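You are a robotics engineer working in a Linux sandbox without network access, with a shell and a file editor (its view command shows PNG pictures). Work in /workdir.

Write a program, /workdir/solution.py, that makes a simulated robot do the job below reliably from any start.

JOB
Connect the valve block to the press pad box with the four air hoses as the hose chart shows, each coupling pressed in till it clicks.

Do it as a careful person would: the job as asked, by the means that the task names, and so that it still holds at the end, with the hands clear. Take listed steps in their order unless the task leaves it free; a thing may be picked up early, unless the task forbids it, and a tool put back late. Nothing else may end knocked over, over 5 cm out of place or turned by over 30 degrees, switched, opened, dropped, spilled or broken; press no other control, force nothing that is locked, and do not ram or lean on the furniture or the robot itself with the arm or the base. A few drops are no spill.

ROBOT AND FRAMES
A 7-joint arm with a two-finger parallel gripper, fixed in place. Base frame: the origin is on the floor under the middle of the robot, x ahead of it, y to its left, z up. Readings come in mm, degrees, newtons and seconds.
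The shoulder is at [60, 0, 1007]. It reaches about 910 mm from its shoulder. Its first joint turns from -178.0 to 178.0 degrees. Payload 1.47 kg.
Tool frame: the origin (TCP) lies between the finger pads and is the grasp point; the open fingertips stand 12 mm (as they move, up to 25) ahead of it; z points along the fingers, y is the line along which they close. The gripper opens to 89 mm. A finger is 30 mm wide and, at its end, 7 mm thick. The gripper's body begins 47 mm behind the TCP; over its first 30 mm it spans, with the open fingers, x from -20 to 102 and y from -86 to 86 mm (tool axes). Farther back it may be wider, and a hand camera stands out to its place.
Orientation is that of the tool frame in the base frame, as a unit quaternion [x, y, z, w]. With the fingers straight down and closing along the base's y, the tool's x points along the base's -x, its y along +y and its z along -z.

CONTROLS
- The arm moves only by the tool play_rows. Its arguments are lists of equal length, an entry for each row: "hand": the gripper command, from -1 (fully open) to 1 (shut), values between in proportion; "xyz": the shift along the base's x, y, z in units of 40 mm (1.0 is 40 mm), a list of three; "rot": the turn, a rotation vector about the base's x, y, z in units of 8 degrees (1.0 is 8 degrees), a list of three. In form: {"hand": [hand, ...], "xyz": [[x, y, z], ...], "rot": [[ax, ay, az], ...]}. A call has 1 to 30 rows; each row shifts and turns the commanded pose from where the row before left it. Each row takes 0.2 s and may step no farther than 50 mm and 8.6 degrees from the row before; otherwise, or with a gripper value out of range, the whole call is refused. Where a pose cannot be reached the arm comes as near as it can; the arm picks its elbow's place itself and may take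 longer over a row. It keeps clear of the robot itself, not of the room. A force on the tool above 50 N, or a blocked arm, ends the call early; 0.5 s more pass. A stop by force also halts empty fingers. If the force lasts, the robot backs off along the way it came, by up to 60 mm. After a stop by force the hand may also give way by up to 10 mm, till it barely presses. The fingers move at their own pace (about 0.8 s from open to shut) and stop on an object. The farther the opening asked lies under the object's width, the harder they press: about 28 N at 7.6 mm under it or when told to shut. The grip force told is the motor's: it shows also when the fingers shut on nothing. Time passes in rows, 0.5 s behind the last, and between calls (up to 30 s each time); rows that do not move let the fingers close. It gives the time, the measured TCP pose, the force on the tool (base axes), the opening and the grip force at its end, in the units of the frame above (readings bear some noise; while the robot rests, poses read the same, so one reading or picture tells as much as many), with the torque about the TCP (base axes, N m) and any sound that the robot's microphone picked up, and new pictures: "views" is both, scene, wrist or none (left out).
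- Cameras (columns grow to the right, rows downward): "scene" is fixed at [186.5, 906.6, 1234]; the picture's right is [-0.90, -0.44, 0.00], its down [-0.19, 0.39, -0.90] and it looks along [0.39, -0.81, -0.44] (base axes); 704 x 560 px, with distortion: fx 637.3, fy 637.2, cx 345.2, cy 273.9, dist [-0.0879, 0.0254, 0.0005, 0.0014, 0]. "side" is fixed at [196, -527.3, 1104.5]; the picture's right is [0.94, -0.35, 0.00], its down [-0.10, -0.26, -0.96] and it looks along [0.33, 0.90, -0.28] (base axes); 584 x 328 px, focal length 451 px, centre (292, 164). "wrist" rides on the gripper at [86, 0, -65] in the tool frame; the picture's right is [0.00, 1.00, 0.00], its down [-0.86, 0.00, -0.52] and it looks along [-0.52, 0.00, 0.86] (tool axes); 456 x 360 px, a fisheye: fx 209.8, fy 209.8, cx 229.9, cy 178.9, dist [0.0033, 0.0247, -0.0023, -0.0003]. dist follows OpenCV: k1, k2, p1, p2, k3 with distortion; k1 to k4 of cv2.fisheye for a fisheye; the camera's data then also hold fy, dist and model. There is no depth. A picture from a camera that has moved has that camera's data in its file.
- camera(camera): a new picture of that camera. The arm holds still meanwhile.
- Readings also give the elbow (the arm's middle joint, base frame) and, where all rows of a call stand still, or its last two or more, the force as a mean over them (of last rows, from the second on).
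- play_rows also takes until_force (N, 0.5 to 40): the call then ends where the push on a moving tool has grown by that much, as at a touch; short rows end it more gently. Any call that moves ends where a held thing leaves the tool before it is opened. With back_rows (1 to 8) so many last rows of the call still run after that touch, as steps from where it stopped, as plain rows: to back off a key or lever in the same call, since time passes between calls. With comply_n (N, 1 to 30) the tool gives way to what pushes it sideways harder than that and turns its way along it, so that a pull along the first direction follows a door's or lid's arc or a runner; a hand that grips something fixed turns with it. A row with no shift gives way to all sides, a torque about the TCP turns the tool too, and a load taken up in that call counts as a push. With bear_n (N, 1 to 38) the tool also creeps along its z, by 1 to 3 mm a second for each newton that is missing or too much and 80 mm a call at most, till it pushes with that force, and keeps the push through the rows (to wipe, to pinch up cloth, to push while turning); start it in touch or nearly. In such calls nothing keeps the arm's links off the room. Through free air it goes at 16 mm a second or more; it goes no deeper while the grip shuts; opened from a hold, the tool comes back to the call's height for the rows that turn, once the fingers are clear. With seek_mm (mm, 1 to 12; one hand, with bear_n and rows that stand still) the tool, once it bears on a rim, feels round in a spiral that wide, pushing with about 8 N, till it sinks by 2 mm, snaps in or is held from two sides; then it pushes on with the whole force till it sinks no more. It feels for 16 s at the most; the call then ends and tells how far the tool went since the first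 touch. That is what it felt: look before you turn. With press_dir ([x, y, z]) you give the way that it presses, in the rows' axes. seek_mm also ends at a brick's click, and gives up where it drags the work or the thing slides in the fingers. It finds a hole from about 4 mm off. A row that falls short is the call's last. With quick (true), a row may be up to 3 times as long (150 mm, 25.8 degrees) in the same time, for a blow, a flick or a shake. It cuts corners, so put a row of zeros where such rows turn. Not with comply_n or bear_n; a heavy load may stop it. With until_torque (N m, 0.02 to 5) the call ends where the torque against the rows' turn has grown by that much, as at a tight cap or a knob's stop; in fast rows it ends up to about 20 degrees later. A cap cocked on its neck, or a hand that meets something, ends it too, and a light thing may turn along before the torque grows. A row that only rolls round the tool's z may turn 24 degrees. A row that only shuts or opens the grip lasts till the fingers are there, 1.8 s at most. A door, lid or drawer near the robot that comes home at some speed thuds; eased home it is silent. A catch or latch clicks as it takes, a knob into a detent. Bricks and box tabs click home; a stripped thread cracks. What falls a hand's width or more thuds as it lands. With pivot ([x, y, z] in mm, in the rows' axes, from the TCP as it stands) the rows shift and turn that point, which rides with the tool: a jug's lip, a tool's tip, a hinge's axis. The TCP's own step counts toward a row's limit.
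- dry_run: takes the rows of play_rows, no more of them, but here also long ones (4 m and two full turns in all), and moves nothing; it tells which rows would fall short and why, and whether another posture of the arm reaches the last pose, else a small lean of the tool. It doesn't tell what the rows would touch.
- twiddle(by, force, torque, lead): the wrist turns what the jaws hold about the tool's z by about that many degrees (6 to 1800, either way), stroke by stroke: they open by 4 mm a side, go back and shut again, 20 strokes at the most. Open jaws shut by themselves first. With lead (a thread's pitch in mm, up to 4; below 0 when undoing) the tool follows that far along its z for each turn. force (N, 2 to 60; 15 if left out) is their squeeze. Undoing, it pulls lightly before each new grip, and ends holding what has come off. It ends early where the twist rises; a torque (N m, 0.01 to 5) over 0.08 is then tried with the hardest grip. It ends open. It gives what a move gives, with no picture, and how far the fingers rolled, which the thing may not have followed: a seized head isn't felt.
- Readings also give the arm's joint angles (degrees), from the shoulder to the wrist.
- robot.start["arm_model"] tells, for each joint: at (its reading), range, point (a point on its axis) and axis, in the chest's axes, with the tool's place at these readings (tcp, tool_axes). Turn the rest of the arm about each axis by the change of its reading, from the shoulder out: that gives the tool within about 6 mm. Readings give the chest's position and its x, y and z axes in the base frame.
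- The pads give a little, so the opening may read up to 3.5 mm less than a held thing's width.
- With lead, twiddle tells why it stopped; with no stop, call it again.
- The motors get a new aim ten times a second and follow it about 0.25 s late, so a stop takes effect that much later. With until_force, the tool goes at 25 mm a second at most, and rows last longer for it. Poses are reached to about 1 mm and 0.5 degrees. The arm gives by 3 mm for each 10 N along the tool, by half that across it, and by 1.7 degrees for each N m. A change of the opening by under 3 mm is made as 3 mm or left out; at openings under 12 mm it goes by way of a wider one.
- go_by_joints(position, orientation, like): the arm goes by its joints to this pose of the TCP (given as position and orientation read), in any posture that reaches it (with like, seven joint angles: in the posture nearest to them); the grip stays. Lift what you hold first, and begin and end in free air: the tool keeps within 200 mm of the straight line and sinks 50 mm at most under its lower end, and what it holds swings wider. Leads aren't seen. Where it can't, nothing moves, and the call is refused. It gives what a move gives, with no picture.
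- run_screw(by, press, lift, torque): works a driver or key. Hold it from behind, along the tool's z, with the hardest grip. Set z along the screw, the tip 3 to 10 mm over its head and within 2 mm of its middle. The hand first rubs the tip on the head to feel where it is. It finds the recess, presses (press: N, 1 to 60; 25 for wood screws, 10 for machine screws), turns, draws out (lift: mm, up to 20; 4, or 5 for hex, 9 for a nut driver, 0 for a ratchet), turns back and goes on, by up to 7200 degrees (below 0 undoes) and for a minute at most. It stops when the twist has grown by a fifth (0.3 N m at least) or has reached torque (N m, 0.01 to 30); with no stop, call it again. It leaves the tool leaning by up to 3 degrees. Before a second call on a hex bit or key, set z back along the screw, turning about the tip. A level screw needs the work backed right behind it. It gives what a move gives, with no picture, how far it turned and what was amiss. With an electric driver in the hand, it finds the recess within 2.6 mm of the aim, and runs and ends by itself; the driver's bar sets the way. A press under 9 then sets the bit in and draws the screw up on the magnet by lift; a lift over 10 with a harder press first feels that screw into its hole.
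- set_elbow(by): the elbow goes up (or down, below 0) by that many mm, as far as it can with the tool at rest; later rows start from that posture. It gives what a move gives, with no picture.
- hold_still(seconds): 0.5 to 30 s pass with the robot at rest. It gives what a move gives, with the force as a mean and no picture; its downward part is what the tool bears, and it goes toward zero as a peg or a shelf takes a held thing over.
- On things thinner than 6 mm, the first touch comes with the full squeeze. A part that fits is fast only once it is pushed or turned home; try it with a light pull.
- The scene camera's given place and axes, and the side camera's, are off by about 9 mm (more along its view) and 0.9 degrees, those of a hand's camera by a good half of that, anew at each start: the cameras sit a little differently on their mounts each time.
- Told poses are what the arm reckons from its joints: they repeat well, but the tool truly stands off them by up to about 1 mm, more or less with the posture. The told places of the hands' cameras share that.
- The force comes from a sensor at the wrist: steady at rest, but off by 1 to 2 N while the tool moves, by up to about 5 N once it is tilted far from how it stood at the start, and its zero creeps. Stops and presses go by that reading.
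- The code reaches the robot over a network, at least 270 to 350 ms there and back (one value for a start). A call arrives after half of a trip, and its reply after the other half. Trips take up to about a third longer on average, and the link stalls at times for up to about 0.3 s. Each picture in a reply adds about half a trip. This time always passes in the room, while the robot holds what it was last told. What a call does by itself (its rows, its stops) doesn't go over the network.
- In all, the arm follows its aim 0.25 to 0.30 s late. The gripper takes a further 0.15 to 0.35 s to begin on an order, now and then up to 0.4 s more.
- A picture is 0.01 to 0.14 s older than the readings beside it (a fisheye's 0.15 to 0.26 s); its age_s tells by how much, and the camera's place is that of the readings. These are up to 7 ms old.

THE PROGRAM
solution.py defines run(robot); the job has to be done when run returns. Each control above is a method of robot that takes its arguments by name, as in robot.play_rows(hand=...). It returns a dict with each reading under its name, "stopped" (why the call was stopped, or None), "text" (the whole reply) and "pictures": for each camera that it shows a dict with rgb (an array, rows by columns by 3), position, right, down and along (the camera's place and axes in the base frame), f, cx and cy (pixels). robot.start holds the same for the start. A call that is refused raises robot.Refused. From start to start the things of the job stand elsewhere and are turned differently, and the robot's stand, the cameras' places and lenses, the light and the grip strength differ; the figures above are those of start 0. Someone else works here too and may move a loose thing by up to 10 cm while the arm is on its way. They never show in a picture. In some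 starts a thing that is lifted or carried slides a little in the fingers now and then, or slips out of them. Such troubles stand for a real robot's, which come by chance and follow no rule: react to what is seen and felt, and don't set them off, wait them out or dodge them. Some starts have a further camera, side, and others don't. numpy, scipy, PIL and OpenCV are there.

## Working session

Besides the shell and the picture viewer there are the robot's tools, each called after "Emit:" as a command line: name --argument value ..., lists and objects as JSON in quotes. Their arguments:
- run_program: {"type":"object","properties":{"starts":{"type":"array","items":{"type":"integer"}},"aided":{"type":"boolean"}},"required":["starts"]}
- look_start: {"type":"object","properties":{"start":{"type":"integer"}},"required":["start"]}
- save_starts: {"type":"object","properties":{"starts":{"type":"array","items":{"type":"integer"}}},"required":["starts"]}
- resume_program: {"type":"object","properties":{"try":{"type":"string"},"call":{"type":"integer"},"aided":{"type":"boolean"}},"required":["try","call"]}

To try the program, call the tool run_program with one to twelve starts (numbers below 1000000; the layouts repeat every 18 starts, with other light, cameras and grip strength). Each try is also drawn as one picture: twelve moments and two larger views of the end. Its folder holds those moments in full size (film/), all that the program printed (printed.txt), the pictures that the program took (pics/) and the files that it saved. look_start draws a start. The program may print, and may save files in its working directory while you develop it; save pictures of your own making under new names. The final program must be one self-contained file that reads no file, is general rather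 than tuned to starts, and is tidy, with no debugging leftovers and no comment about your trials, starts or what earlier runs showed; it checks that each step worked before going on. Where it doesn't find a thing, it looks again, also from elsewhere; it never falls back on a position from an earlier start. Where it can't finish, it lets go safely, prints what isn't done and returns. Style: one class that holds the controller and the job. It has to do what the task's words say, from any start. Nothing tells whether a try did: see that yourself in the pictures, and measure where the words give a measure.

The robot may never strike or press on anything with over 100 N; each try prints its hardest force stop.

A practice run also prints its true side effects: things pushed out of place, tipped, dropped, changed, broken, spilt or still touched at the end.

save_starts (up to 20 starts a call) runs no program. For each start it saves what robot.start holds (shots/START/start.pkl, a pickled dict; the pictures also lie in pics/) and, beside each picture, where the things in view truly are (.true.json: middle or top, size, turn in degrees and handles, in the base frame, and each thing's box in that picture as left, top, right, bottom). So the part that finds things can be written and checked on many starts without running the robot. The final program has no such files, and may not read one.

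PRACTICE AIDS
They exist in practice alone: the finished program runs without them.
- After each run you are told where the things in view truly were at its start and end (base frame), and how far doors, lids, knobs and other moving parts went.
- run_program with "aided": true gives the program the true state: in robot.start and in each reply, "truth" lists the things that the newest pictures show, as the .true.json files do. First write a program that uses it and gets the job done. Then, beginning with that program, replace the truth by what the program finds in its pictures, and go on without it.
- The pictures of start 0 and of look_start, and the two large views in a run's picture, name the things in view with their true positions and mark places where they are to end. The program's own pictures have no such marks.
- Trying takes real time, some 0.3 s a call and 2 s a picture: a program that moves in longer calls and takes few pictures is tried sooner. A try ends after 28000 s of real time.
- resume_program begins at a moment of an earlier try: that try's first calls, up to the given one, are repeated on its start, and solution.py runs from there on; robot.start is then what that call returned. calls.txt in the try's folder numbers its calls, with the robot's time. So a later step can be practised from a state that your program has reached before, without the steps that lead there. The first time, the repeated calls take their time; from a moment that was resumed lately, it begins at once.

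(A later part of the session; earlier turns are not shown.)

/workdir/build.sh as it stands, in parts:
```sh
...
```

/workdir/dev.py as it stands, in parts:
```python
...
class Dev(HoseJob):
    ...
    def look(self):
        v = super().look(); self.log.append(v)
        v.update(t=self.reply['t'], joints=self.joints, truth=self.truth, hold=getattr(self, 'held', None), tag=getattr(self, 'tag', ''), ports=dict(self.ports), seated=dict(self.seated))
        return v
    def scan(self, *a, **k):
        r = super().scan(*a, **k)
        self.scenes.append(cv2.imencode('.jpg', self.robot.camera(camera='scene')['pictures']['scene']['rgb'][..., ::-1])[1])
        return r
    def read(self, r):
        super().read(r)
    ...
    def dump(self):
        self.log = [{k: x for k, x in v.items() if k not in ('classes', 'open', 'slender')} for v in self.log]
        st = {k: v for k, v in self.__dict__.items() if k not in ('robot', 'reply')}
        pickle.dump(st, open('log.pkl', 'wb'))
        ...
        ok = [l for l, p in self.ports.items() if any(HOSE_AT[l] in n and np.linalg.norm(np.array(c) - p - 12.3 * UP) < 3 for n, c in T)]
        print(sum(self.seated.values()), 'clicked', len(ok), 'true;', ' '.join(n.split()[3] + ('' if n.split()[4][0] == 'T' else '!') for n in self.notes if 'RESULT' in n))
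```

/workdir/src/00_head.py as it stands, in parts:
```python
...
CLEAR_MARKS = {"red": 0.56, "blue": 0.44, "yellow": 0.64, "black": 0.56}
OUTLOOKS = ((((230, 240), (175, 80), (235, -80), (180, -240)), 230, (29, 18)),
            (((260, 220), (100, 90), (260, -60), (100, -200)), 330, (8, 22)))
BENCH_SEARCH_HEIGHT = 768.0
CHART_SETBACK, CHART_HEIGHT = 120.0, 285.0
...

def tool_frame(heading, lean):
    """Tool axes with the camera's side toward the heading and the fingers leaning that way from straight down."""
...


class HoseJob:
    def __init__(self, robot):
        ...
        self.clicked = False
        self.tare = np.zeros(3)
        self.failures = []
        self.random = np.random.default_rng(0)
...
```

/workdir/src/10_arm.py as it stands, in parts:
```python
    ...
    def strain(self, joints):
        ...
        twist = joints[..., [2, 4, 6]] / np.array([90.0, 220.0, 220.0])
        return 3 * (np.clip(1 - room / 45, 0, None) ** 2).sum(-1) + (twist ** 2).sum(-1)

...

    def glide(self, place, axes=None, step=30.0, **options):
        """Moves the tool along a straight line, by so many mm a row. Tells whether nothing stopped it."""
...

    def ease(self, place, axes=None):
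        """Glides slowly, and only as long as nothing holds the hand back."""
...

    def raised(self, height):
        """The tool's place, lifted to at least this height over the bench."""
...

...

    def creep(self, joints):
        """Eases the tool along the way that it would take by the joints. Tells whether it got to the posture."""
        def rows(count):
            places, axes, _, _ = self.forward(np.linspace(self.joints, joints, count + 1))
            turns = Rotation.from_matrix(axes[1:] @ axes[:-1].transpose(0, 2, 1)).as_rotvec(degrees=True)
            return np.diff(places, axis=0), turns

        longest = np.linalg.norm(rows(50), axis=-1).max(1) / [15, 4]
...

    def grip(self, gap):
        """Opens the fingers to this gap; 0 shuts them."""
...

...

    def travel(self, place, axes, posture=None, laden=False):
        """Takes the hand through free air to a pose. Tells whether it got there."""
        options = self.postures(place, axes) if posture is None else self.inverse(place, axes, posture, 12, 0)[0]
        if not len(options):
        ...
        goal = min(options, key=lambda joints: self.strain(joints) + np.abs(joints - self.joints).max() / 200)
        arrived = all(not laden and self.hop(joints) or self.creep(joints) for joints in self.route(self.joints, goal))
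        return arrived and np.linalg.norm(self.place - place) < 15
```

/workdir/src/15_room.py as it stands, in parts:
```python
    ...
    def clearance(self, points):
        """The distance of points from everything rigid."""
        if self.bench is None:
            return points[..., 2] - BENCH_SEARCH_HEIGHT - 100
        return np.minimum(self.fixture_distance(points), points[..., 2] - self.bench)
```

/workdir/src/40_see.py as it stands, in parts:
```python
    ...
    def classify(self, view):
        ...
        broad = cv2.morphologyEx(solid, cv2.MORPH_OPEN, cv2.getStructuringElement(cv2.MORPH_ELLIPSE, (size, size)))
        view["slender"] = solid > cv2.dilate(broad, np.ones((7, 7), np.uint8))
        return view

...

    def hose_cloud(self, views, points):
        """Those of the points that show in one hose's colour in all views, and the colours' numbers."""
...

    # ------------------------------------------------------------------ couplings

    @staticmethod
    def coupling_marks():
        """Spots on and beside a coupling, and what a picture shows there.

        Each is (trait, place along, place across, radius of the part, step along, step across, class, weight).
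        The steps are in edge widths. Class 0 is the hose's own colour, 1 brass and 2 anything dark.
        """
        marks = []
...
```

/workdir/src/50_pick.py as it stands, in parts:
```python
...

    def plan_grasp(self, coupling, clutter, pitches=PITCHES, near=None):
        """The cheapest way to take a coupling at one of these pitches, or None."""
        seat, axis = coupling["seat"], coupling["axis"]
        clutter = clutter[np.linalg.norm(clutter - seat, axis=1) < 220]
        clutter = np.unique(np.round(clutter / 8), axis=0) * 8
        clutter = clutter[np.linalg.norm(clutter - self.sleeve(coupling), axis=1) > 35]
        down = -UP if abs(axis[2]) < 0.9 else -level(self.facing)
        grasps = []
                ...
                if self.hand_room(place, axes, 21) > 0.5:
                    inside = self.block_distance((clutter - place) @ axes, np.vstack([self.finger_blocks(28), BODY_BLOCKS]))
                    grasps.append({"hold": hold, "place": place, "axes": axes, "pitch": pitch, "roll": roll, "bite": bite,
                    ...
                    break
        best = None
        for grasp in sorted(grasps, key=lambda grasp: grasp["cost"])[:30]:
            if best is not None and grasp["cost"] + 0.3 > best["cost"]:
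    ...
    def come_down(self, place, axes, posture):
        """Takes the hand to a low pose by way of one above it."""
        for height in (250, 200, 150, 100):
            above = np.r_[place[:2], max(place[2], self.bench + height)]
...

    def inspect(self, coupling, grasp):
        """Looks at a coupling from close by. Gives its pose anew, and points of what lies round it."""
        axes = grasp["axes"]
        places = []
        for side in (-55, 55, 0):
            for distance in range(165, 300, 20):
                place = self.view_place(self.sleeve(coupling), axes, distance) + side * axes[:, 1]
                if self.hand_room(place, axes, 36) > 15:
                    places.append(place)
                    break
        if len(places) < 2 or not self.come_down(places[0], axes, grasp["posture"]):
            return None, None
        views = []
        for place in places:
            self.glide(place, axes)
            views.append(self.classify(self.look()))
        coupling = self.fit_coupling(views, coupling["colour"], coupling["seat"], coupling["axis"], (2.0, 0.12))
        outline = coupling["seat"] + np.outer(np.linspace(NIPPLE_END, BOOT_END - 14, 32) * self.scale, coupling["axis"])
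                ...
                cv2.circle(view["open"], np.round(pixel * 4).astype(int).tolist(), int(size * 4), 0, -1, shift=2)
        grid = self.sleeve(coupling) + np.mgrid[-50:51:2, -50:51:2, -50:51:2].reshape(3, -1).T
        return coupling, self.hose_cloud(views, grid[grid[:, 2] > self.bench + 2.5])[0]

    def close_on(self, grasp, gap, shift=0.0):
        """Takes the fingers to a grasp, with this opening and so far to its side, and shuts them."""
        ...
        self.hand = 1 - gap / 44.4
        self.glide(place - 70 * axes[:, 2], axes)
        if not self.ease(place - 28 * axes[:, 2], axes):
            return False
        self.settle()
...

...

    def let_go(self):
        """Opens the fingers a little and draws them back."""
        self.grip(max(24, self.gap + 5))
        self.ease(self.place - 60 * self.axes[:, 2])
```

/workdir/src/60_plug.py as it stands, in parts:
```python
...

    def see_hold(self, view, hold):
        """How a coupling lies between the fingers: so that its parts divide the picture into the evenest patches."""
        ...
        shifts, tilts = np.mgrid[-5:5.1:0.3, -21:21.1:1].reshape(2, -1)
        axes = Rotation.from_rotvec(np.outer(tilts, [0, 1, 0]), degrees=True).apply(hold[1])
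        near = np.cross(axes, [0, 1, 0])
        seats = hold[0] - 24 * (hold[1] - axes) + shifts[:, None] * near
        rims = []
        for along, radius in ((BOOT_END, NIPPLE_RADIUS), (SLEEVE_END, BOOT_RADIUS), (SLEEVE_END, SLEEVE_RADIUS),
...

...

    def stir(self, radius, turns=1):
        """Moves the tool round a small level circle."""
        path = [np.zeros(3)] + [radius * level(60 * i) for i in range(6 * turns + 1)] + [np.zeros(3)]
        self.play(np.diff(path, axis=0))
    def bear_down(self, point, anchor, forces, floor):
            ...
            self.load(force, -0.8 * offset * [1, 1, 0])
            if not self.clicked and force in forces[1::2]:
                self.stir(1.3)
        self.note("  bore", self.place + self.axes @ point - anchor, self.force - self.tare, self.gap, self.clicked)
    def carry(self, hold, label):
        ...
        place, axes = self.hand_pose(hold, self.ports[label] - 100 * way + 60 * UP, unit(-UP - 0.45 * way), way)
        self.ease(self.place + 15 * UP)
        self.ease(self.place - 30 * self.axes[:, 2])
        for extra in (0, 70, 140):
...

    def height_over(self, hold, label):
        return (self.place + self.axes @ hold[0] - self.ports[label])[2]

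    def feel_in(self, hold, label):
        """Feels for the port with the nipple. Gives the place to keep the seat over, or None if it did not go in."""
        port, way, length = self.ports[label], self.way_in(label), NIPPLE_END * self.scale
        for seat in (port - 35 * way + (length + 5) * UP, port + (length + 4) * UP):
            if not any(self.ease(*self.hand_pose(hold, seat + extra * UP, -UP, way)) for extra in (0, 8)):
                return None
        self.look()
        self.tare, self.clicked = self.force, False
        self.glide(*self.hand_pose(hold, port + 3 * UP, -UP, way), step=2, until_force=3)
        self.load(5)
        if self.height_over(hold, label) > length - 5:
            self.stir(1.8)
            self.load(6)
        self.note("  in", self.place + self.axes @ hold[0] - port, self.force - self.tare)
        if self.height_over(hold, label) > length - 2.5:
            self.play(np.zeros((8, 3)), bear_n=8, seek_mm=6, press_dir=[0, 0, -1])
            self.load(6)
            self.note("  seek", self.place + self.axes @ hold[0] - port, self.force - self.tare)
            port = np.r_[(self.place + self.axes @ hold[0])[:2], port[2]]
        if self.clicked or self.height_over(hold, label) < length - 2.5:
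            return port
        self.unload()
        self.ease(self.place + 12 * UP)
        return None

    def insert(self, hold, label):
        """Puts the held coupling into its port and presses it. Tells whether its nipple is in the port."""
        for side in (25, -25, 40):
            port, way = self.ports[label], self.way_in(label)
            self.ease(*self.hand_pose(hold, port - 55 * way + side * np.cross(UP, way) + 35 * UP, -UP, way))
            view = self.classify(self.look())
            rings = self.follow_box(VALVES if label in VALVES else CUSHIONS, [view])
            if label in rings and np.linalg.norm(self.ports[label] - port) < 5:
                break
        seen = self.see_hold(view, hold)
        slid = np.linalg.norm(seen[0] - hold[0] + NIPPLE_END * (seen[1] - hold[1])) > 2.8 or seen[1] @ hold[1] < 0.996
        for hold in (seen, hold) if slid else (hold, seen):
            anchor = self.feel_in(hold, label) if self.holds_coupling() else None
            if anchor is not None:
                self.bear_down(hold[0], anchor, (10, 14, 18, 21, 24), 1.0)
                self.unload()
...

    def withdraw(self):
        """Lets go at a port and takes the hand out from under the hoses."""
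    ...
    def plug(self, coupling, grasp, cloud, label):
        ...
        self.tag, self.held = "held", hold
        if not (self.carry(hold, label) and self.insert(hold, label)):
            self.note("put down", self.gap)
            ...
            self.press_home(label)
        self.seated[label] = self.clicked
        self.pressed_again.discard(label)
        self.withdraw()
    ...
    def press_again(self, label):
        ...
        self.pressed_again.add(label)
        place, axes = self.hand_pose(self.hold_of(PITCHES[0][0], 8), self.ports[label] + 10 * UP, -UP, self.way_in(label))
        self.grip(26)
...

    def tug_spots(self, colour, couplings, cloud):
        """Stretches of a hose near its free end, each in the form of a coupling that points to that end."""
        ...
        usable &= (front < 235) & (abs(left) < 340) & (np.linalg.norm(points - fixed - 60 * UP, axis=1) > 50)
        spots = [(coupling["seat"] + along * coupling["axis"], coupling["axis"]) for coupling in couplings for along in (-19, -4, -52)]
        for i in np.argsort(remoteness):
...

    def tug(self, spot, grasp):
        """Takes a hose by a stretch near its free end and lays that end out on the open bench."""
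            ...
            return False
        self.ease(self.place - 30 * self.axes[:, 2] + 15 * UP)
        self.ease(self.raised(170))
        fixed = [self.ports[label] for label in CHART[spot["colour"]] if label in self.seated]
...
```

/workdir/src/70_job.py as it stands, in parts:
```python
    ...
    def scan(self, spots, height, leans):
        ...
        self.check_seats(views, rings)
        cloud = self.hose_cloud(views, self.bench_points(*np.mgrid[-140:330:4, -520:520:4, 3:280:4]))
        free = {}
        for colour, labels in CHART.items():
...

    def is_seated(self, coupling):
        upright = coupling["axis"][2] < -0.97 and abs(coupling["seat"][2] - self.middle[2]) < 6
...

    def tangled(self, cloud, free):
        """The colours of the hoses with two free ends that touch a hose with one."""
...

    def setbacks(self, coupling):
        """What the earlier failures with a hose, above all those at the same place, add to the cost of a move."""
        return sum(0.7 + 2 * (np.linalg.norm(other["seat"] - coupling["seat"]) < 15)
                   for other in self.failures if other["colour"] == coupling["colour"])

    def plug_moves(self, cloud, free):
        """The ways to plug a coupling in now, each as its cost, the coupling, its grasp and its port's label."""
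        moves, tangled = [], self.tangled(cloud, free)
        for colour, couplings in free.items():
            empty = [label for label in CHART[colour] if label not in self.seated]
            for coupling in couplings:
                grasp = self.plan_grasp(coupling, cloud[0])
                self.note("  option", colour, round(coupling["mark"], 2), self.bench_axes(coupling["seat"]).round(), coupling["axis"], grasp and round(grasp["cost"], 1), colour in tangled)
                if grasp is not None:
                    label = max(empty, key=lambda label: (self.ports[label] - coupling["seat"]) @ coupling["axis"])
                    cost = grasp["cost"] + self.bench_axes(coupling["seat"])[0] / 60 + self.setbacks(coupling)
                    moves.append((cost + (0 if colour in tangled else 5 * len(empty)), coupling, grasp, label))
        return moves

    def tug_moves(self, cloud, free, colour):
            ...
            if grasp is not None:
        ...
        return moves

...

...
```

View /workdir/v/a.png

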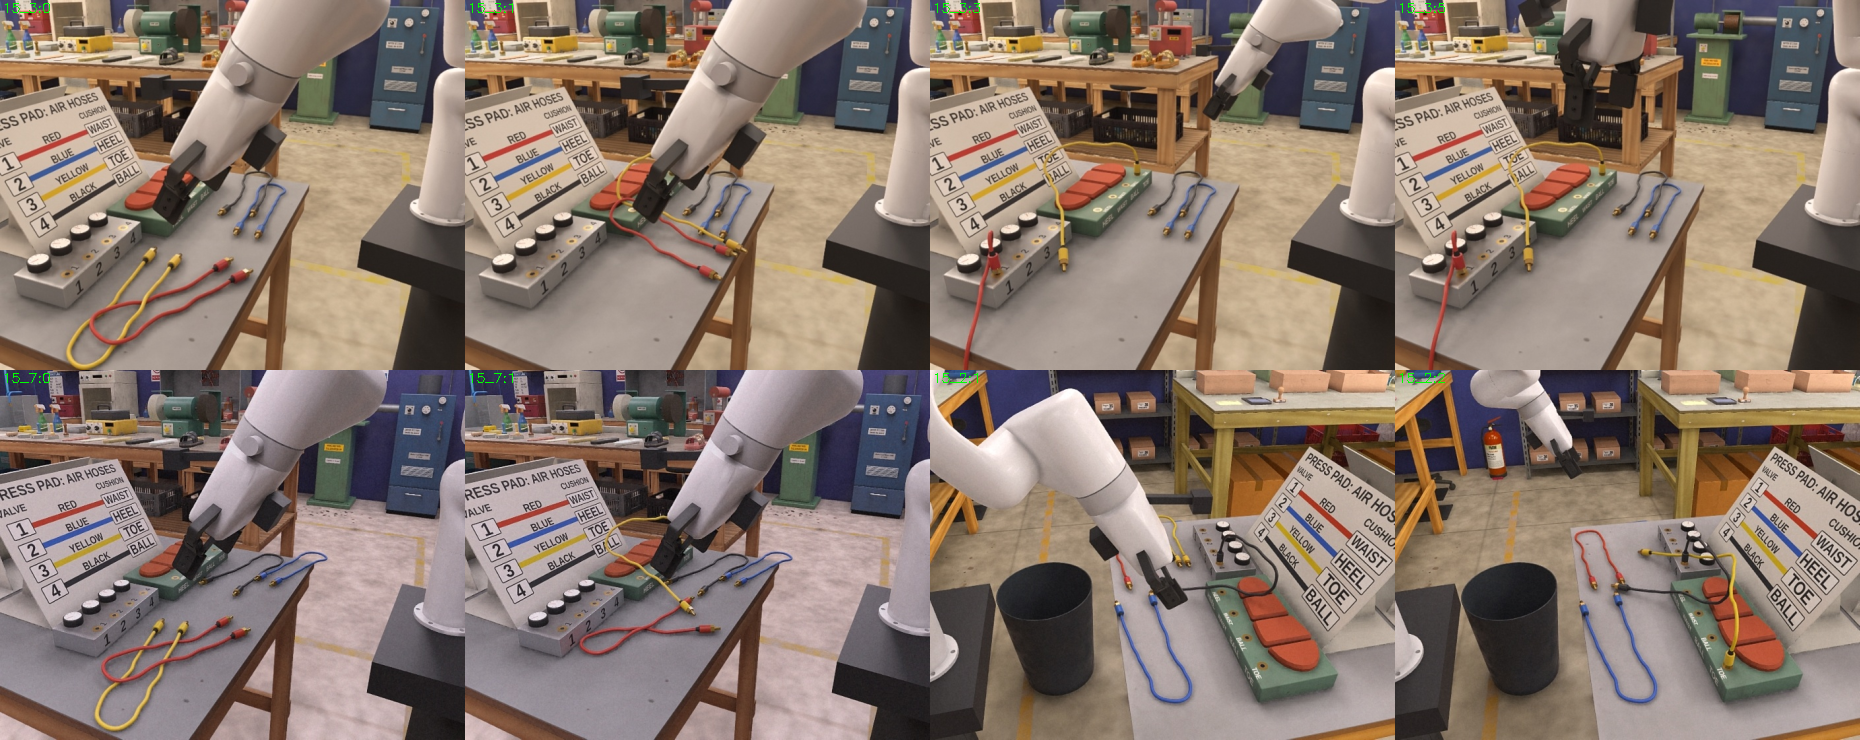

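```bash
cd /workdir && cat ed.py && cat > e1.py <<'EOF'
from ed import *
sub('00_head','''        self.tare = np.zeros(3)
''','''        self.tare = self.zero = np.zeros(3)
        self.snag = None
        self.arches = np.zeros((0, 3))
''')
cut('10_arm','    def ease(self','    def raised(','''    def give_way(self, stopped):
        """Notes whether something has held the hand back, and if so yields to it till it hardly pulls."""
        self.snag = unit(self.force - self.zero - 0.1 * UP) if stopped and "force" in stopped else None
        if stopped: self.note("HELD BACK", self.bench_axes(self.place), self.force - self.zero, stopped[:70])
        for _ in range(0 if self.snag is None else 3):
            if np.linalg.norm(self.force - self.zero) > 2.5:
                self.play([3 * unit(self.force - self.zero)] * 2, until_force=SNAG_FORCE)

    def ease(self, place, axes=None, swing=0.0):
        """Glides slowly, and only as long as nothing holds the hand back. Tells whether it got there."""
        stopped = self.glide(place, axes, 15, swing, until_force=SNAG_FORCE)
        self.give_way(stopped)
        return not stopped

    def heading(self):
        """The heading of the camera's side of the hand."""
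        return heading_of(self.axes[:, 1]) + 90

''')
cut('10_arm','    def glide(self','    def give_way(','''    def glide(self, place, axes=None, step=30.0, swing=0.0, **options):
        """Moves the tool along a straight line, by so many mm a row. Gives why it was stopped, if it was.

        The swing is that part of the turn, in degrees, which is to be made about the vertical.
        """
        shift, swing = np.asarray(place, float) - self.place, np.radians(swing) * UP
        tilt = (Rotation.from_rotvec(-swing) * Rotation.from_matrix(np.eye(3) if axes is None else axes @ self.axes.T)).as_rotvec()
        count = int(max(np.linalg.norm(shift) / step, np.degrees(np.linalg.norm([swing, tilt], axis=1).sum()) / 6)) + 1
        shares = np.linspace(0, 1, count + 1)[:, None]
        path = Rotation.from_rotvec(shares * swing) * Rotation.from_rotvec(shares * tilt)
        return self.play([shift / count] * count, (path[1:] * path[:-1].inv()).as_rotvec(degrees=True), **options)

''')
cut('10_arm','    def creep(self','    def grip(','''    def creep(self, joints):
        """Eases the tool to a posture's pose, turning it the same way round as the joints would."""
        places, axes, _, _ = self.forward(np.linspace(self.joints, joints, 25))
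        headings = np.unwrap(heading_of(axes[:, :, 1].T), period=360)
        return self.ease(places[-1], axes[-1], headings[-1] - headings[0])

''')
cut('10_arm','    def travel(self','        options = self.postures(place, axes) if','''    def travel(self, place, axes, posture=None, wary=False):
        """Takes the hand to a pose, if wary then slowly and ready to stop. Tells whether it got there."""
''')
sub('10_arm','''        arrived = all(not laden and self.hop(joints) or self.creep(joints) for joints in self.route(self.joints, goal))
        return arrived and np.linalg.norm(self.place - place) < 15
''','''        self.snag = None
        if not (wary and self.creep(goal) and self.strain(self.joints) < self.strain(goal) + 1):
            for joints in self.route(self.joints, goal):
                if self.snag is None and not self.hop(joints):
                    self.creep(joints)
        return np.linalg.norm(self.place - place) < 15 and np.trace(axes @ self.axes.T) > 2.95
''')
sub('10_arm','''        return 3 * (np.clip(1 - room / 45, 0, None) ** 2).sum(-1) + (twist ** 2).sum(-1)''','''        return 3 * (np.clip(1 - room / 45, 0, None) ** 2).sum(-1) + (twist ** 2).sum(-1)''')
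sub('15_room','''        """The distance of points from everything rigid."""''','''        """The distance of points from everything rigid and from the hoses that are plugged in."""''')
sub('15_room','''        return np.minimum(self.fixture_distance(points), points[..., 2] - self.bench)
''','''        hoses = cKDTree(self.arches).query(points, distance_upper_bound=100)[0] + 30
        return np.min([self.fixture_distance(points), points[..., 2] - self.bench, hoses], 0)
''')
sub('40_see','''        view["slender"] = solid''','''        view["tinted"] = view["classes"][..., :4].sum(-1) > 0.4
        view["slender"] = solid''')
cut('40_see','    def hose_cloud(self','    # ------------------------------------------------------------------ couplings','''    def hose_points(self, views, points):
        """Those of the points that show in one hose's colour in all views, and the colours' numbers."""
        votes = np.zeros((len(points), 4), np.uint8)
        for view in views:
            columns, rows = np.round(self.project(view, points)).astype(int).T
            framed = (rows >= 0) & (rows < view["open"].shape[0]) & (columns >= 0) & (columns < view["open"].shape[1])
            rows, columns = rows * framed, columns * framed
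            seen = framed & (view["open"][rows, columns] > 0)
            low = seen & (points[:, 2] < self.middle[2]) & (self.bench_axes(points)[:, 0] < 70)
            if low.any():
                seen[low] = self.in_sight(view, points[None, low])[0] > 0
            votes += view["slender"][rows, columns] & seen[:, None]
            keep = ~seen | view["tinted"][rows, columns]
            points, votes = points[keep], votes[keep]
        keep = (votes.max(1) >= max(2, len(views) - 1)) & (self.fixture_distance(points) > 1.5)
        return points[keep], votes[keep].argmax(1)

    def hose_cloud(self, views, layers):
        """The same for a whole grid, given layer by layer."""
        return tuple(map(np.concatenate, zip(*(self.hose_points(views, layer.reshape(-1, 3)) for layer in layers))))

''')
EOF
python e1.py; cat > t21.py <<'EOF'
from off import *
np.set_printoptions(precision=0)
j=load('runs/015_start5/log.pkl')
for h in (230,330):
  for r in (260,300,340,380,420):
    print(h,r,[(l,int(j.postures(np.array([60+r*.94,r*.34,735+h]),tool_frame(0,l))[0][3])) for l in (0,8,15,22,29)])
EOF
python t21.py
```

```text
def sub(f, a, b):
    f='/workdir/src/'+f+'.py'; s=open(f).read(); assert s.count(a)==1, (f, a[:60], s.count(a)); open(f,'w').write(s.replace(a,b))
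def cut(f, a, b, new=''):
    f='/workdir/src/'+f+'.py'; s=open(f).read(); i=s.index(a); k=s.index(b,i+1) if b else len(s); open(f,'w').write(s[:i]+new+s[k:])
230 260 [(0, 153), (8, 159), (15, 160), (22, 147), (29, 153)]
230 300 [(0, 147), (8, 154), (15, 159), (22, 141), (29, 147)]
230 340 [(0, 141), (8, 148), (15, 153), (22, 158), (29, 140)]
230 380 [(0, 134), (8, 141), (15, 147), (22, 153), (29, 157)]
230 420 [(0, 127), (8, 134), (15, 140), (22, 146), (29, 151)]
330 260 [(0, 136), (8, 142), (15, 147), (22, 151), (29, 154)]
330 300 [(0, 132), (8, 138), (15, 143), (22, 148), (29, 152)]
330 340 [(0, 126), (8, 133), (15, 138), (22, 144), (29, 149)]
330 380 [(0, 120), (8, 127), (15, 133), (22, 139), (29, 145)]
330 420 [(0, 113), (8, 120), (15, 127), (22, 133), (29, 139)]
```

```bash
cd /workdir && cat >> off.py <<'EOF'
def scans(j):
    out=[]
    for i,v in enumerate(j.log):
        if v['tag']=='scan':
            if out and out[-1][-1]==i-1 and len(out[-1])<4: out[-1].append(i)
            else: out.append([i])
    return out
def at_scan(x):
    nm,k=x.split(':'); r,n=nm.split('_'); j=load(f'/workdir/runs/{int(r):03d}_start{n}/log.pkl'); I=scans(j)[int(k)]
    j.ports,j.seated=dict(j.log[I[0]]['ports']),dict(j.log[I[0]]['seated']); v=j.log[I[-1]]; j.place,j.axes,j.joints=v['place'],v['axes'],v['joints']
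    return j,[j.classify(dict(j.log[i])) for i in I]
def draw_cloud(j,cloud):
    im=np.full((520,700,3),200,np.uint8); B=j.bench_axes(cloud[0]); col=np.array([(0,0,255),(255,80,0),(0,200,255),(0,0,0)])
    for b,k in zip(B,cloud[1]):
        u=int(350-b[1]*.7)
        for w in (int(200-b[2]*.7),int(300+b[0]*.7)): cv2.circle(im,(u,w),1,col[k].tolist(),-1)
    for b in j.bench_axes(np.array(list(j.ports.values()))):
        for w in (int(200-b[2]*.7),int(300+b[0]*.7)): cv2.circle(im,(int(350-b[1]*.7),w),4,(0,150,0),1)
    return im
EOF
cat > t22.py <<'EOF'
from off import *
ims=[]
for x in sys.argv[1:]:
    j,V=at_scan(x); t=time.time()
    cloud=j.hose_cloud(V,(j.bench_points(*np.mgrid[-140:330:4,-520:520:4],h) for h in range(3,290,4))); print(time.time()-t,len(cloud[0]))
    ims+=[draw_cloud(j,cloud),cv2.resize(np.vstack([np.hstack([v['rgb'][...,::-1] for v in V[i:i+2]]) for i in (0,2)]),(700,520))]
mont(ims,'v/a.png',2)
EOF
python t22.py 15_2:5 15_7:10
```

```text
0.9886999130249023 4657
0.9642882347106934 4949
```

View /workdir/v/a.png

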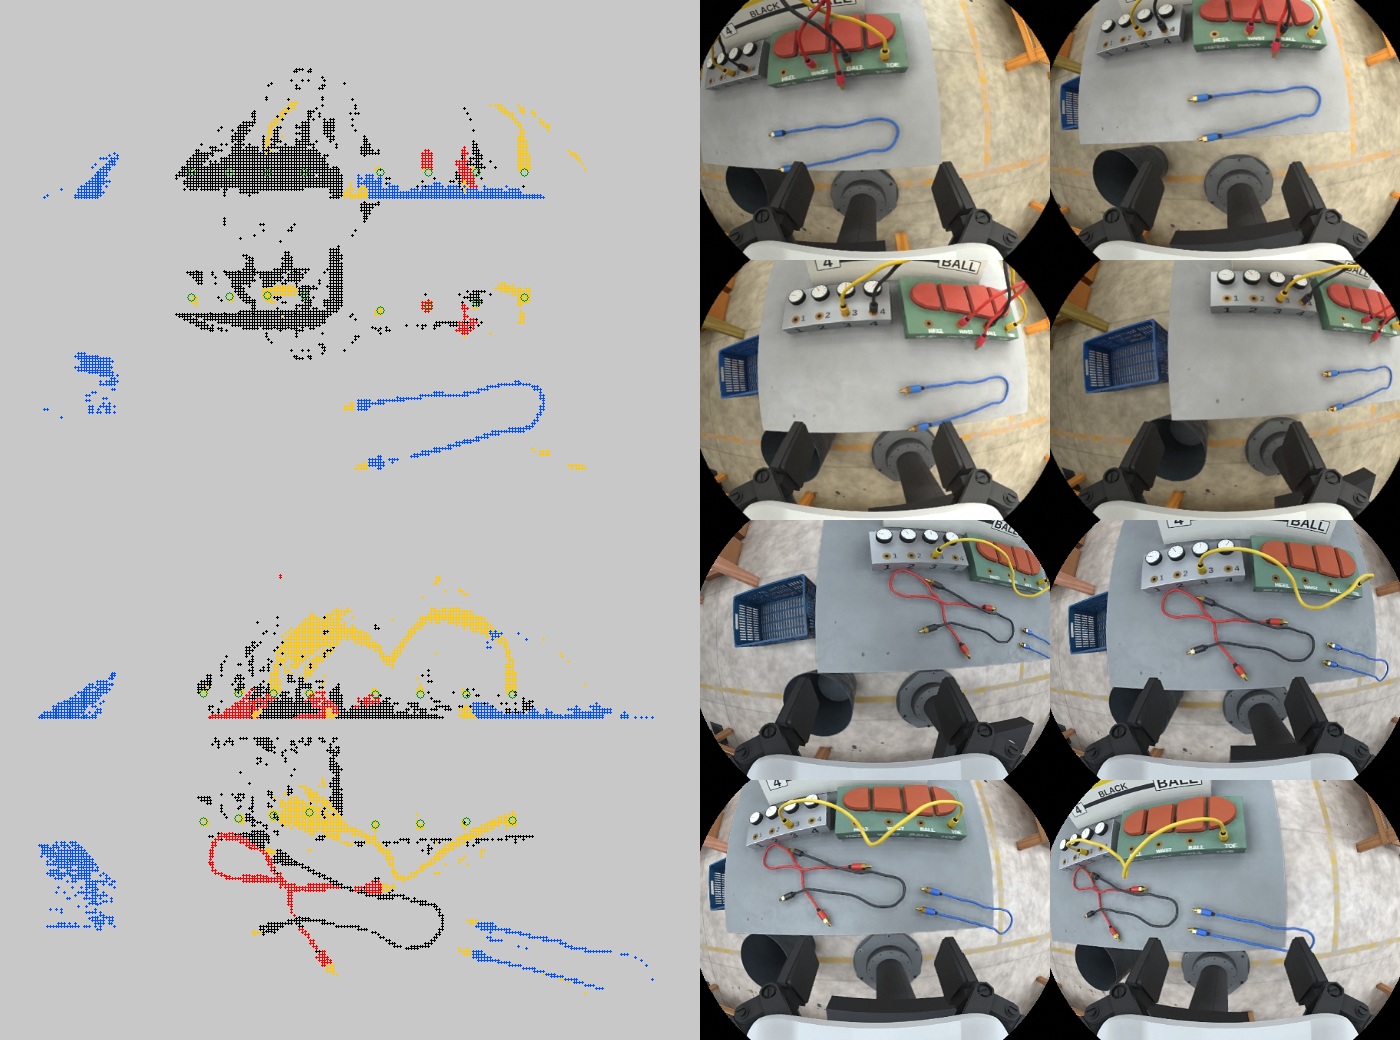

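```bash
cd /workdir && cat > e2.py <<'EOF'
from ed import *
# ---------------- picks
sub('50_pick','''    def plan_grasp(self''','''    def brushed(self, points, place, axes, gap, margin):
        """How many of these points come closer to the hand than the margin."""
        local = (points - place) @ axes
        local = local[(np.abs(local - [30, 0, -110]) < [100, 85, 150]).all(1)]
        return (self.block_distance(local, np.vstack([self.finger_blocks(gap), BODY_BLOCKS])) < margin).sum()

    def plan_grasp(self''')
sub('50_pick','''        clutter = clutter[np.linalg.norm(clutter - seat, axis=1) < 220]
        clutter = np.unique(np.round(clutter / 8), axis=0) * 8
        clutter = clutter[np.linalg.norm(clutter - self.sleeve(coupling), axis=1) > 35]
''','''        clutter = thinned(clutter[np.linalg.norm(clutter - self.sleeve(coupling), axis=1) > 35])
''')
cut('50_pick','''                    inside = self.block_distance(''','''                    break
        best = None''','''                    cost += 0.12 * max(8.5 - bite, 0) ** 2 + 1.5 * (1 + axes[2, 2]) + 0.03 * self.brushed(clutter, place, axes, 28, 4)
                    cost += 0.1 * sum(self.brushed(self.arches, place - back * axes[:, 2], axes, 28, 12) for back in (0, 50))
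                    grasps.append({"hold": hold, "place": place, "axes": axes, "pitch": pitch, "roll": roll, "bite": bite, "cost": cost})
''')
sub('00_head','''def tool_frame(''','''def thinned(points):
    """One point for each 8 mm cube that holds any."""
    return np.unique(np.round(points / 8), axis=0) * 8


def tool_frame(''')
cut('50_pick','''        for height in (250, 200, 150, 100):''','''    def inspect(''','''        for height, front in itertools.product((250, 190, 130), (0, 40, 80)):
            above = np.r_[place[:2], max(place[2], self.bench + height)] + front * level(self.facing)
            joints, miss = self.inverse(above, axes, posture, 20, 0.03)
            usable = miss[0] < 1 and self.strain(joints[0]) < self.strain(posture) + 1.5 and self.hand_room(above, axes, 36) > 25
            if usable and (front == 80 or self.brushed(self.arches, above, axes, 36, 15) < 3) and self.travel(above, axes, joints):
                return self.ease(place, axes)
        return False

''')
cut('50_pick','''        places = []
        for side in (-55''','''        coupling = self.fit_coupling(views, coupling["colour"]''','''        places = []
        for sides in ((-55, -40, -25), (55, 40, 25), (0,)):
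            options = [self.view_place(self.sleeve(coupling), axes, distance) + side * axes[:, 1] - lower * axes[:, 0]
                       for distance in range(165, 300, 20) for side in sides for lower in (0, 40)]
            options = [place for place in options if self.hand_room(place, axes, 36) > 15][:12]
            places += sorted(options, key=lambda place: self.brushed(self.arches, place, axes, 36, 10) // 3)[:1]
        views = []
        if len(places) > 1 and self.come_down(places[0], axes, grasp["posture"]):
            views = [self.classify(self.look()) for place in places if place is places[0] or self.ease(place, axes)]
        if len(views) < 2:
            self.note("no views", len(places), len(views))
            return None, None
''')
cut('50_pick','''        grid = self.sleeve(coupling) + np.mgrid''','''    def close_on(''','''        layer = self.sleeve(coupling) + np.mgrid[-50:51:2, -50:51:2, 0:1].reshape(3, -1).T
        rises = np.arange(max(-50, self.bench + 3 - layer[0, 2]), 51, 2)
        return coupling, self.hose_cloud(views, (layer + rise * UP for rise in rises))[0]

''')
sub('50_pick','''        self.glide(place - 70 * axes[:, 2], axes)
        if not self.ease(place - 28 * axes[:, 2], axes):
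''','''        if not all(self.ease(place - back * axes[:, 2], axes) for back in (60, 28)):
''')
cut('50_pick','''    def let_go(''',None,'''    def let_go(self):
        """Opens the fingers a little and draws them back."""
        self.grip(max(26, self.gap + 5))
        self.ease(self.place - 60 * self.axes[:, 2])

    def get_clear(self):
        """Takes the empty hand up and away from the hoses, and shakes off any that has caught on it."""
        for gap in (60, 0, 89, 30) * 3:
            left = self.bench_axes(self.place)[1]
            self.ease(self.raised(90))
            self.ease(self.bench_points(200, left, 250), tool_frame(self.heading(), 15))
            if self.snag is None:
                return
            self.shake(gap)
        raise RuntimeError("a hose is caught on the hand")

    def shake(self, gap):
        """Gives a hose that pulls at the hand some slack, and moves the fingers and the hand about."""
        front, left, height = self.bench_axes(self.place + 60 * self.snag)
        place = self.bench_points(max(front, 50), left, max(height, 110))
        self.ease(place)
        self.grip(gap)
        heading = (self.heading() - self.facing) % 360 + self.random.uniform(-70, 70)
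        axes = tool_frame(self.facing + np.clip(heading, 50, 310), self.random.uniform(0, 50))
        self.ease(place + self.random.uniform(-40, 40, 3), axes)

''')
# ---------------- plugging
sub('60_plug','''    def see_hold(self''','''    @staticmethod
    def slid(hold, shifts, tilts):
        """The seats and axes of a coupling that has slid and turned between the pads by these mm and degrees."""
        axes = Rotation.from_rotvec(np.outer(tilts, [0, 1, 0]), degrees=True).apply(hold[1])
        return hold[0] - 24 * (hold[1] - axes) + shifts[:, None] * np.cross(axes, [0, 1, 0]), axes

    def see_hold(self''')
cut('60_plug','''        axes = Rotation.from_rotvec(np.outer(tilts, [0, 1, 0]), degrees=True).apply(hold[1])
        near''','''        rims = []''','''        seats, axes = self.slid(hold, shifts, tilts)
        near = np.cross(axes, [0, 1, 0])
''')
sub('60_plug','''    def stir(self, radius, turns=1):''','''    def stir(self, radius):''')
sub('60_plug','''radius * level(60 * i) for i in range(6 * turns + 1)]''','''radius * level(45 * i) for i in range(9)]''')
sub('60_plug','''            if not self.clicked and force in forces[1::2]:
                self.stir(1.3)''','''            if not self.clicked and force in forces[1::2]:
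                self.stir(min(force / 9, 3.5))''')
cut('60_plug','''        self.ease(self.place + 15 * UP)
''','''    def height_over(''','''        self.give_way(self.glide(self.place + 15 * UP, step=5, until_force=2 * SNAG_FORCE))
        self.ease(self.place - 30 * self.axes[:, 2])
        for front, height in ((0, 0), (70, 0), (0, 80), (40, 150)):
            self.ease(self.raised(110 + height))
            self.ease(self.place + max(110 + front - self.bench_axes(self.place)[0], 0) * level(self.facing))
            if not self.holds_coupling():
                break
            self.travel(place - front * way + height * UP, axes, posture, wary=True)
            if np.linalg.norm(np.cross(self.place - place, way)[2]) < 60 and self.travel(place, axes, posture, wary=True):
                return True
        return False

''')
cut('60_plug','''    def feel_in(''','''    def withdraw(''','''    def feel_in(self, hold, label):
        """Sets the nipple down where the port should be and leans on it. Tells whether it sank in."""
        port, way = self.ports[label], self.way_in(label)
        self.look()
        self.tare, self.clicked = self.force, False
        self.glide(*self.hand_pose(hold, port + 3 * UP, -UP, way), step=2, until_force=3)
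        self.load(4)
        touch = self.height_over(hold, label)
        self.stir(1.8)
        self.load(6)
        self.note("  in", self.place + self.axes @ hold[0] - port, self.force - self.tare, round(touch, 1))
        self.bear_down(hold[0], port, (11,), 1.0)
        if touch - self.height_over(hold, label) > 0.7 or touch < 9:
            self.bear_down(hold[0], port, (13, 14), 1.0)
        height = self.height_over(hold, label)
        if self.clicked or height < max(5.5, touch - 3.5):
            return True
        self.unload()
        self.glide(self.place + (touch + 6 - height) * UP, step=4, until_force=2 * SNAG_FORCE)
        return False

    def insert(self, hold, label):
        """Puts the held coupling's nipple into its port. Gives how it proved to lie in the hand, or None."""
        for side in (25, -25, 40):
            port, way = self.ports[label], self.way_in(label)
            self.ease(*self.hand_pose(hold, port - 55 * way + side * np.cross(UP, way) + 35 * UP, -UP, way))
            view = self.classify(self.look())
            rings = self.follow_box(VALVES if label in VALVES else CUSHIONS, [view])
            if label in rings and np.linalg.norm(self.ports[label] - port) < 5:
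                break
        seen = self.see_hold(view, hold)
        astray = (seen[0] - hold[0] + NIPPLE_END * (seen[1] - hold[1])) @ np.cross([0, 1, 0], hold[1])
        if abs(astray) > 2.8 or seen[1] @ hold[1] < 0.996:
            hold, astray = seen, -astray
        over, way = self.ports[label] + (self.scale * NIPPLE_END + 6) * UP, self.way_in(label)
        steps = np.copysign(1, astray) * np.array([0, 1, -1, 2, -2])
        self.ease(*self.hand_pose(hold, over - 35 * way + 2 * UP, -UP, way))
        for guess in zip(*self.slid(hold, -0.8 * steps, 4 * steps)):
            self.held = guess
            if not (self.holds_coupling() and any(self.ease(*self.hand_pose(guess, over + more * UP, -UP, way)) for more in (0, 8))):
                break
            if self.feel_in(guess, label):
                return guess
        return None

    def press_home(self, hold, label):
        """Presses a coupling that is in its port till it clicks: first by its sleeve, then by its shoulder."""
        self.bear_down(hold[0], self.ports[label], (18, 21, 24, 27, 30), 1.0)
        self.unload()
        corner = np.array([-15.0, 0.0, 23.0])
        shoulder = self.ports[label] - self.scale * SLEEVE_END * UP
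        if not self.clicked:
            self.grip(28)
            self.ease(shoulder + 10 * UP - self.axes @ corner)
            self.grip(10.5)
            self.settle()
            self.glide(shoulder - self.axes @ corner, step=2, until_force=3)
            self.bear_down(corner, shoulder, (8, 18, 24, 29, 34, 38, 41, 42), -3.0)
            self.unload()

''')
cut('60_plug','''        if not (self.carry(hold, label) and self.insert''','''        self.seated[label] = self.clicked
''','''        seat = self.insert(hold, label) if self.carry(hold, label) else None
        if seat is None:
            self.note("put down", self.gap)
            self.put_down(coupling["colour"], hold, cloud)
            return False
        self.press_home(seat, label)
''')
cut('60_plug','''        place, axes = self.hand_pose(self.hold_of(PITCHES[0][0], 8)''','''    def tug_spots(''','''        hold = self.hold_of(PITCHES[0][0], 10)
        place, axes = self.hand_pose(hold, self.ports[label] + 6 * UP, -UP, self.way_in(label))
        self.grip(28)
        for posture in self.postures(place, axes)[:1]:
            if self.come_down(place - 110 * axes[:, 2], axes, posture):
                self.follow_box(VALVES if label in VALVES else CUSHIONS, [self.classify(self.look())])
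                if self.ease(*self.hand_pose(hold, self.ports[label] + 6 * UP, -UP, self.way_in(label))):
                    self.settle()
                    self.tare, self.clicked = self.force, False
                    self.grip(0)
                    self.press_home(hold, label)
                    self.seated[label] |= self.clicked
                self.withdraw()

    # ------------------------------------------------------------------ laying a hose's end out

    def put_down(self, colour, hold, cloud):
        """Lays the end of a hose that the fingers hold on a free part of the bench near by."""
        if self.gap > 3:
            spots = self.bench_points(*np.mgrid[100:161:15, -200:201:15], 0).reshape(-1, 3)
            others = cloud[0][(cloud[1] != COLOURS.index(colour)) & (self.bench_axes(cloud[0])[:, 0] > 45)]
            merits = np.minimum(cKDTree(others[:, :2]).query(spots[:, :2], 6)[0][:, -1], 70)
            merits -= 0.3 * abs(np.linalg.norm((spots - self.place)[:, :2], axis=1) - 70) + self.random.uniform(0, 10, len(spots))
            for label in set(CHART[colour]) & set(self.seated):
                merits -= np.maximum(np.linalg.norm(spots - self.ports[label], axis=1) - 300, 0)
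            spot = spots[merits.argmax()]
            self.ease(self.place - 30 * self.axes[:, 2] + 20 * UP)
            self.ease(self.raised(100))
            place, axes = self.hand_pose(hold, spot + 16 * UP, np.sign(hold[1][0]) * level(self.heading()), -UP)
            self.ease(np.r_[spot[:2], self.place[2]], axes)
            self.ease(np.r_[self.place[:2], place[2]])
        self.let_go()

''')
sub('60_plug','''for along in (-19, -4, -52)]''','''for along in (4, -19, -50, 14)]''')
cut('60_plug','''        self.ease(self.place - 30 * self.axes[:, 2] + 15 * UP)
''',None,'''        self.put_down(spot["colour"], grasp["hold"], cloud)
        return True

''')
sub('60_plug','def tug(self, spot, grasp):','def tug(self, spot, grasp, cloud):')
EOF
python e2.py
```

```text
(no output)
```

```bash
cd /workdir && cat > e3.py <<'EOF'
from ed import *
sub('60_plug','(4, -19, -50, 14)','(8, -19, -50)')
cut('00_head','OUTLOOKS =','BENCH_SEARCH','''OUTLOOKS = (((230, 240, 230), (175, 80, 230), (235, -80, 230), (180, -240, 230)),
            ((150, 250, 300), (250, 90, 280), (130, -70, 310), (240, -230, 280)))
''')
cut('70_job','    def scan(','''        if len(views) < 2:''','''    def scan(self, spots):
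        """Looks at the bench from these spots. Gives the points of the hoses and their free couplings."""
        self.tag = "scan"
        self.get_clear()
        self.hand = -1.0
        spots = self.bench_points(*(spots + self.random.uniform(-20, 20, (len(spots), 3)) * [1, 1, 0]).T)
        if np.linalg.norm(spots[-1] - self.place) < np.linalg.norm(spots[0] - self.place):
            spots = spots[::-1]
        views = []
        for spot in spots:
            reach = np.linalg.norm((spot - self.chest - self.arm["point"][0])[:2])
            axes = tool_frame(self.facing + 180, np.clip((reach - 260) / 5.5, 23, 36))
            if self.travel(spot + 0.75 * max(385 - reach, 0) * UP, axes, wary=bool(self.seated)):
                views.append(self.classify(self.look()))
            elif self.snag is not None:
                self.shake(60)
                self.get_clear()
''')
cut('70_job','''        cloud = self.hose_cloud(views, self.bench_points(''','''        free = {}''','''        cloud = self.hose_cloud(views, (self.bench_points(*np.mgrid[-140:330:4, -520:520:4], height) for height in range(3, 290, 4)))
        self.find_arches(cloud)
''')
sub('70_job','''    def is_seated(self''','''    def find_arches(self, cloud):
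        """Notes where the hand could catch on hoses that are plugged in."""
        done = [i for i, labels in enumerate(CHART.values()) if set(labels) <= set(self.seated)]
        _, left, height = self.bench_axes(cloud[0]).T
        points = cloud[0][np.isin(cloud[1], done) & (abs(left) < 330) & (height > 25) & (self.fixture_distance(cloud[0]) > 20)]
        points = points[cKDTree(points).query_ball_point(points, 7.0, return_length=True) > 6]
        self.arches = thinned(np.vstack([points] + [self.ports[label] + np.outer(range(30, 110, 8), UP) for label in self.seated]))

    def is_seated(self''')
cut('70_job','    def tangled(','    def connect(','''    def setbacks(self, coupling):
        """What the latest failures with a hose, above all those at the same place, add to the cost of a move."""
        return sum(0.7 + 3.5 * (np.linalg.norm(other["seat"] - coupling["seat"]) < 12)
                   for other in self.failures if other["colour"] == coupling["colour"])

    def port_cost(self, coupling, grasp, couplings, label):
        """How ill a port suits a hose's first end: it should lie ahead, with the other end trailing toward the other box."""
        for other in couplings:
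            if np.linalg.norm(other["seat"] - self.ports[label]) < 12:
                return -3 if other is coupling else 30
        backward = -unit(self.ports[label] - coupling["seat"]) @ coupling["axis"]
        aside = sum((other["seat"] - coupling["seat"]) @ grasp["axes"][:, 1] for other in couplings)
        return 3 * ramp(backward, 0, 0.7) + 1.2 * ((aside > 0) != (label in VALVES))

    def plug_moves(self, cloud, couplings, colour):
        """The ways to plug one of these couplings in, each as its cost, the coupling, its grasp and its port's label."""
        moves = []
        for coupling in couplings:
            grasp = self.plan_grasp(coupling, cloud[0])
            self.note("  option", colour, round(coupling["mark"], 2), self.bench_axes(coupling["seat"]).round(), coupling["axis"], grasp and round(grasp["cost"], 1))
            if grasp is not None:
                moves += [(grasp["cost"] + self.port_cost(coupling, grasp, couplings, label) * (colour not in self.begun()), coupling, grasp, label)
                          for label in CHART[colour] if label not in self.seated]
        return moves

    def tug_moves(self, cloud, couplings, colour):
        """The ways to lay a hose's free end out, in the same form but without a label."""
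        moves = []
        for rank, spot in enumerate(self.tug_spots(colour, couplings, cloud)):
            grasp = self.plan_grasp(spot, cloud[0], TUG_PITCHES) if len(moves) < 6 else None
            self.note("  spot", colour, self.bench_axes(self.sleeve(spot)).round(), spot["axis"], grasp and round(grasp["cost"], 1))
            if grasp is not None:
                moves.append((grasp["cost"] + 0.2 * rank + (2 if couplings else 6), spot, grasp, None))
        return moves

    def begun(self):
        """The colours of the hoses with just one end plugged in."""
        return [colour for colour, labels in CHART.items() if sum(label in self.seated for label in labels) == 1]

    def move_cost(self, move):
        """Ends near the boxes are best taken early, while few hoses arch over them."""
        return move[0] + self.setbacks(move[1]) + (0 if self.begun() else self.bench_axes(move[1]["seat"])[0] / 80)

    def advance(self):
        """Looks at how things stand and makes the best next move. Tells whether there was anything left to do."""
        for spots in OUTLOOKS:
            cloud, free = self.scan(spots)
            if self.doubtful:
                self.press_again(self.doubtful[0])
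                return True
            if not free:
                return False
            colours = len(self.failures) < 6 and self.begun() or list(free)
            if any(free[colour] for colour in colours):
                break
        moves = [move for colour in colours for move in self.plug_moves(cloud, free[colour], colour)]
        if all(move[0] + self.setbacks(move[1]) > 2.5 for move in moves):
            moves += [move for colour in colours for move in self.tug_moves(cloud, free[colour], colour)]
        if moves:
            _, coupling, grasp, label = min(moves, key=self.move_cost)
            done = self.plug(coupling, grasp, cloud, label) if label else self.tug(coupling, grasp, cloud)
            self.failures = [] if done and label else self.failures + [coupling]
            self.note("RESULT", coupling["colour"], label or "tug", done)
        return True

''')
EOF
python e3.py && python - <<'EOF'
s=open('/workdir/dev.py').read()
s=s.replace("v = super().look(); self.log.append(v)\n","v = super().look()\n").replace("seated=dict(self.seated))\n","seated=dict(self.seated))\n        self.log.append(dict(v))\n")
s=s.replace("""        r = super().scan(*a, **k)
        self.scenes.append(cv2.imencode('.jpg', self.robot.camera(camera='scene')['pictures']['scene']['rgb'][..., ::-1])[1])
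        return r
""","""        r = super().scan(*a, **k); self.snap()
        return r
    def snap(self):
        self.note('scene', len(self.scenes)); self.snapped = self.reply['t']
        self.scenes.append(cv2.imencode('.jpg', self.robot.camera(camera='scene')['pictures']['scene']['rgb'][..., ::-1])[1])
    def give_way(self, stopped):
        if stopped and 'force' in stopped and self.reply['t'] > getattr(self, 'snapped', -99) + 20: self.snap()
        super().give_way(stopped)
""")
s=s.replace("        self.log = [{k: x for k, x in v.items() if k not in ('classes', 'open', 'slender')} for v in self.log]\n","")
s=s.replace("for n in self.notes if 'RESULT' in n))","for n in self.notes if 'RESULT' in n), __import__('resource').getrusage(0).ru_maxrss // 1024)")
open('/workdir/dev.py','w').write(s)
EOF
cat > t11.py <<'EOF'
from off import *
np.set_printoptions(precision=1)
for x in sys.argv[1:]:
    j,V=at_scan(x); j.failures=[]; j.pressed_again=set(); j.snag=None; it=iter(V*2); print('==',x,j.seated)
    j.get_clear=lambda:0; j.travel=lambda *a,**k:True; j.look=lambda:next(it); j.ease=lambda *a:True
    def plug(c,g,cl,l):
        print('PLUG',l,j.bench_axes(c['seat']),{k:g[k] for k in('pitch','roll','bite','cost')}); j.look=lambda:V[0]; j.inspect(c,g)
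    j.plug=plug; j.tug=lambda c,g,cl:print('TUG',j.bench_axes(j.sleeve(c)),{k:g[k] for k in('pitch','roll','bite','cost')}); j.press_again=lambda l:print('PRESS',l)
    t=time.time(); j.advance(); print(round(time.time()-t,1),'s; arches',len(j.arches))
EOF
python t11.py 15_2:5 15_7:10 15_3:1 15_3:3 15_3:0| grep -v "^box"; sh build.sh; N=450 python mock.py
```

```text
== 15_2:5 {'4': True, 'TOE': True, 'WAIST': True, '3': True, 'BALL': True}
  option red 0.78 [  48. -165.   19.] [-0.5  0.1 -0.8] 0.3
PLUG 1 [  48.2 -165.2   18.9] {'pitch': 158, 'roll': 0, 'bite': 8.5, 'cost': 0.27025166543131024}
RESULT red 1 None
4.9 s; arches 305
== 15_7:10 {'TOE': True, '3': True}
  option red 0.93 [214.  27.   8.] [-0.8 -0.6  0. ] 0.6
  option red 0.86 [ 96. -54.   7.] [ 0.1 -1.  -0. ] 0.6
  option blue 0.84 [ 146. -176.    7.] [ 0.2  1.  -0. ] 0.8
  option blue 0.83 [ 189. -166.    7.] [ 0.2  1.  -0. ] 1.0
  option black 0.84 [160. 133.   7.] [-0.4  0.9 -0. ] 0.6
  option black 0.81 [ 44. 114.   7.] [ 0.4  0.9 -0. ] 1.9
PLUG WAIST [ 96.2 -53.9   7.3] {'pitch': 158, 'roll': 0, 'bite': 6.7, 'cost': 0.6146990289714347}
RESULT red WAIST None
7.3 s; arches 370
== 15_3:1 {'TOE': True}
  spot yellow [216. -49.  14.] [-1.   0.2  0. ] 0.1
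  spot yellow [190. -56.  14.] [-1.  0. -0.] 0.1
  spot yellow [131. -63.  25.] [-1.  -0.2 -0.1] 0.3
  spot yellow [109. -61.  28.] [-1.  -0.2 -0.2] 0.3
  spot yellow [ 80. -61.  33.] [-0.9 -0.2 -0.2] 0.3
  spot yellow [ 57. -55.  41.] [0.8 0.5 0.3] 0.5
  spot yellow [  10. -105.  152.] [-0.6 -0.4  0.7] None
TUG [215.5 -49.1  13.6] {'pitch': 180, 'roll': 0, 'bite': 11, 'cost': 0.08196269208726462}
RESULT yellow tug None
12.8 s; arches 10
== 15_3:3 {'TOE': True, '1': False}
PRESS 1
5.5 s; arches 20
== 15_3:0 {}
  option red 0.83 [234.  52.   8.] [-0.3 -1.   0. ] 0.5
  option red 0.83 [190.  34.   8.] [-0.1 -1.   0. ] 0.6
  option blue 0.71 [160. -70.   8.] [-0.3  0.9 -0. ] 0.6
  option blue 0.71 [202. -76.   8.] [-0.3  1.  -0. ] 0.6
  option yellow 0.89 [51. 65.  8.] [ 0.3 -0.9  0. ] 0.7
  option yellow 0.87 [104.  63.   8.] [ 0.3 -1.  -0. ] 0.7
  option black 0.79 [ 158. -157.    8.] [-0.3  1.  -0. ] 0.6
  option black 0.79 [  94. -133.    8.] [-0.1  1.   0. ] 0.7
PLUG TOE [51.2 65.2  8.2] {'pitch': 158, 'roll': 0, 'bite': 6.7, 'cost': 0.6530039000892542}
RESULT yellow TOE None
9.0 s; arches 0
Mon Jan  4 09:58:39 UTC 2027
1 clicked 2 true; TOE TOE 3 3! tug! tug tug 3 3 231mock: enough
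```

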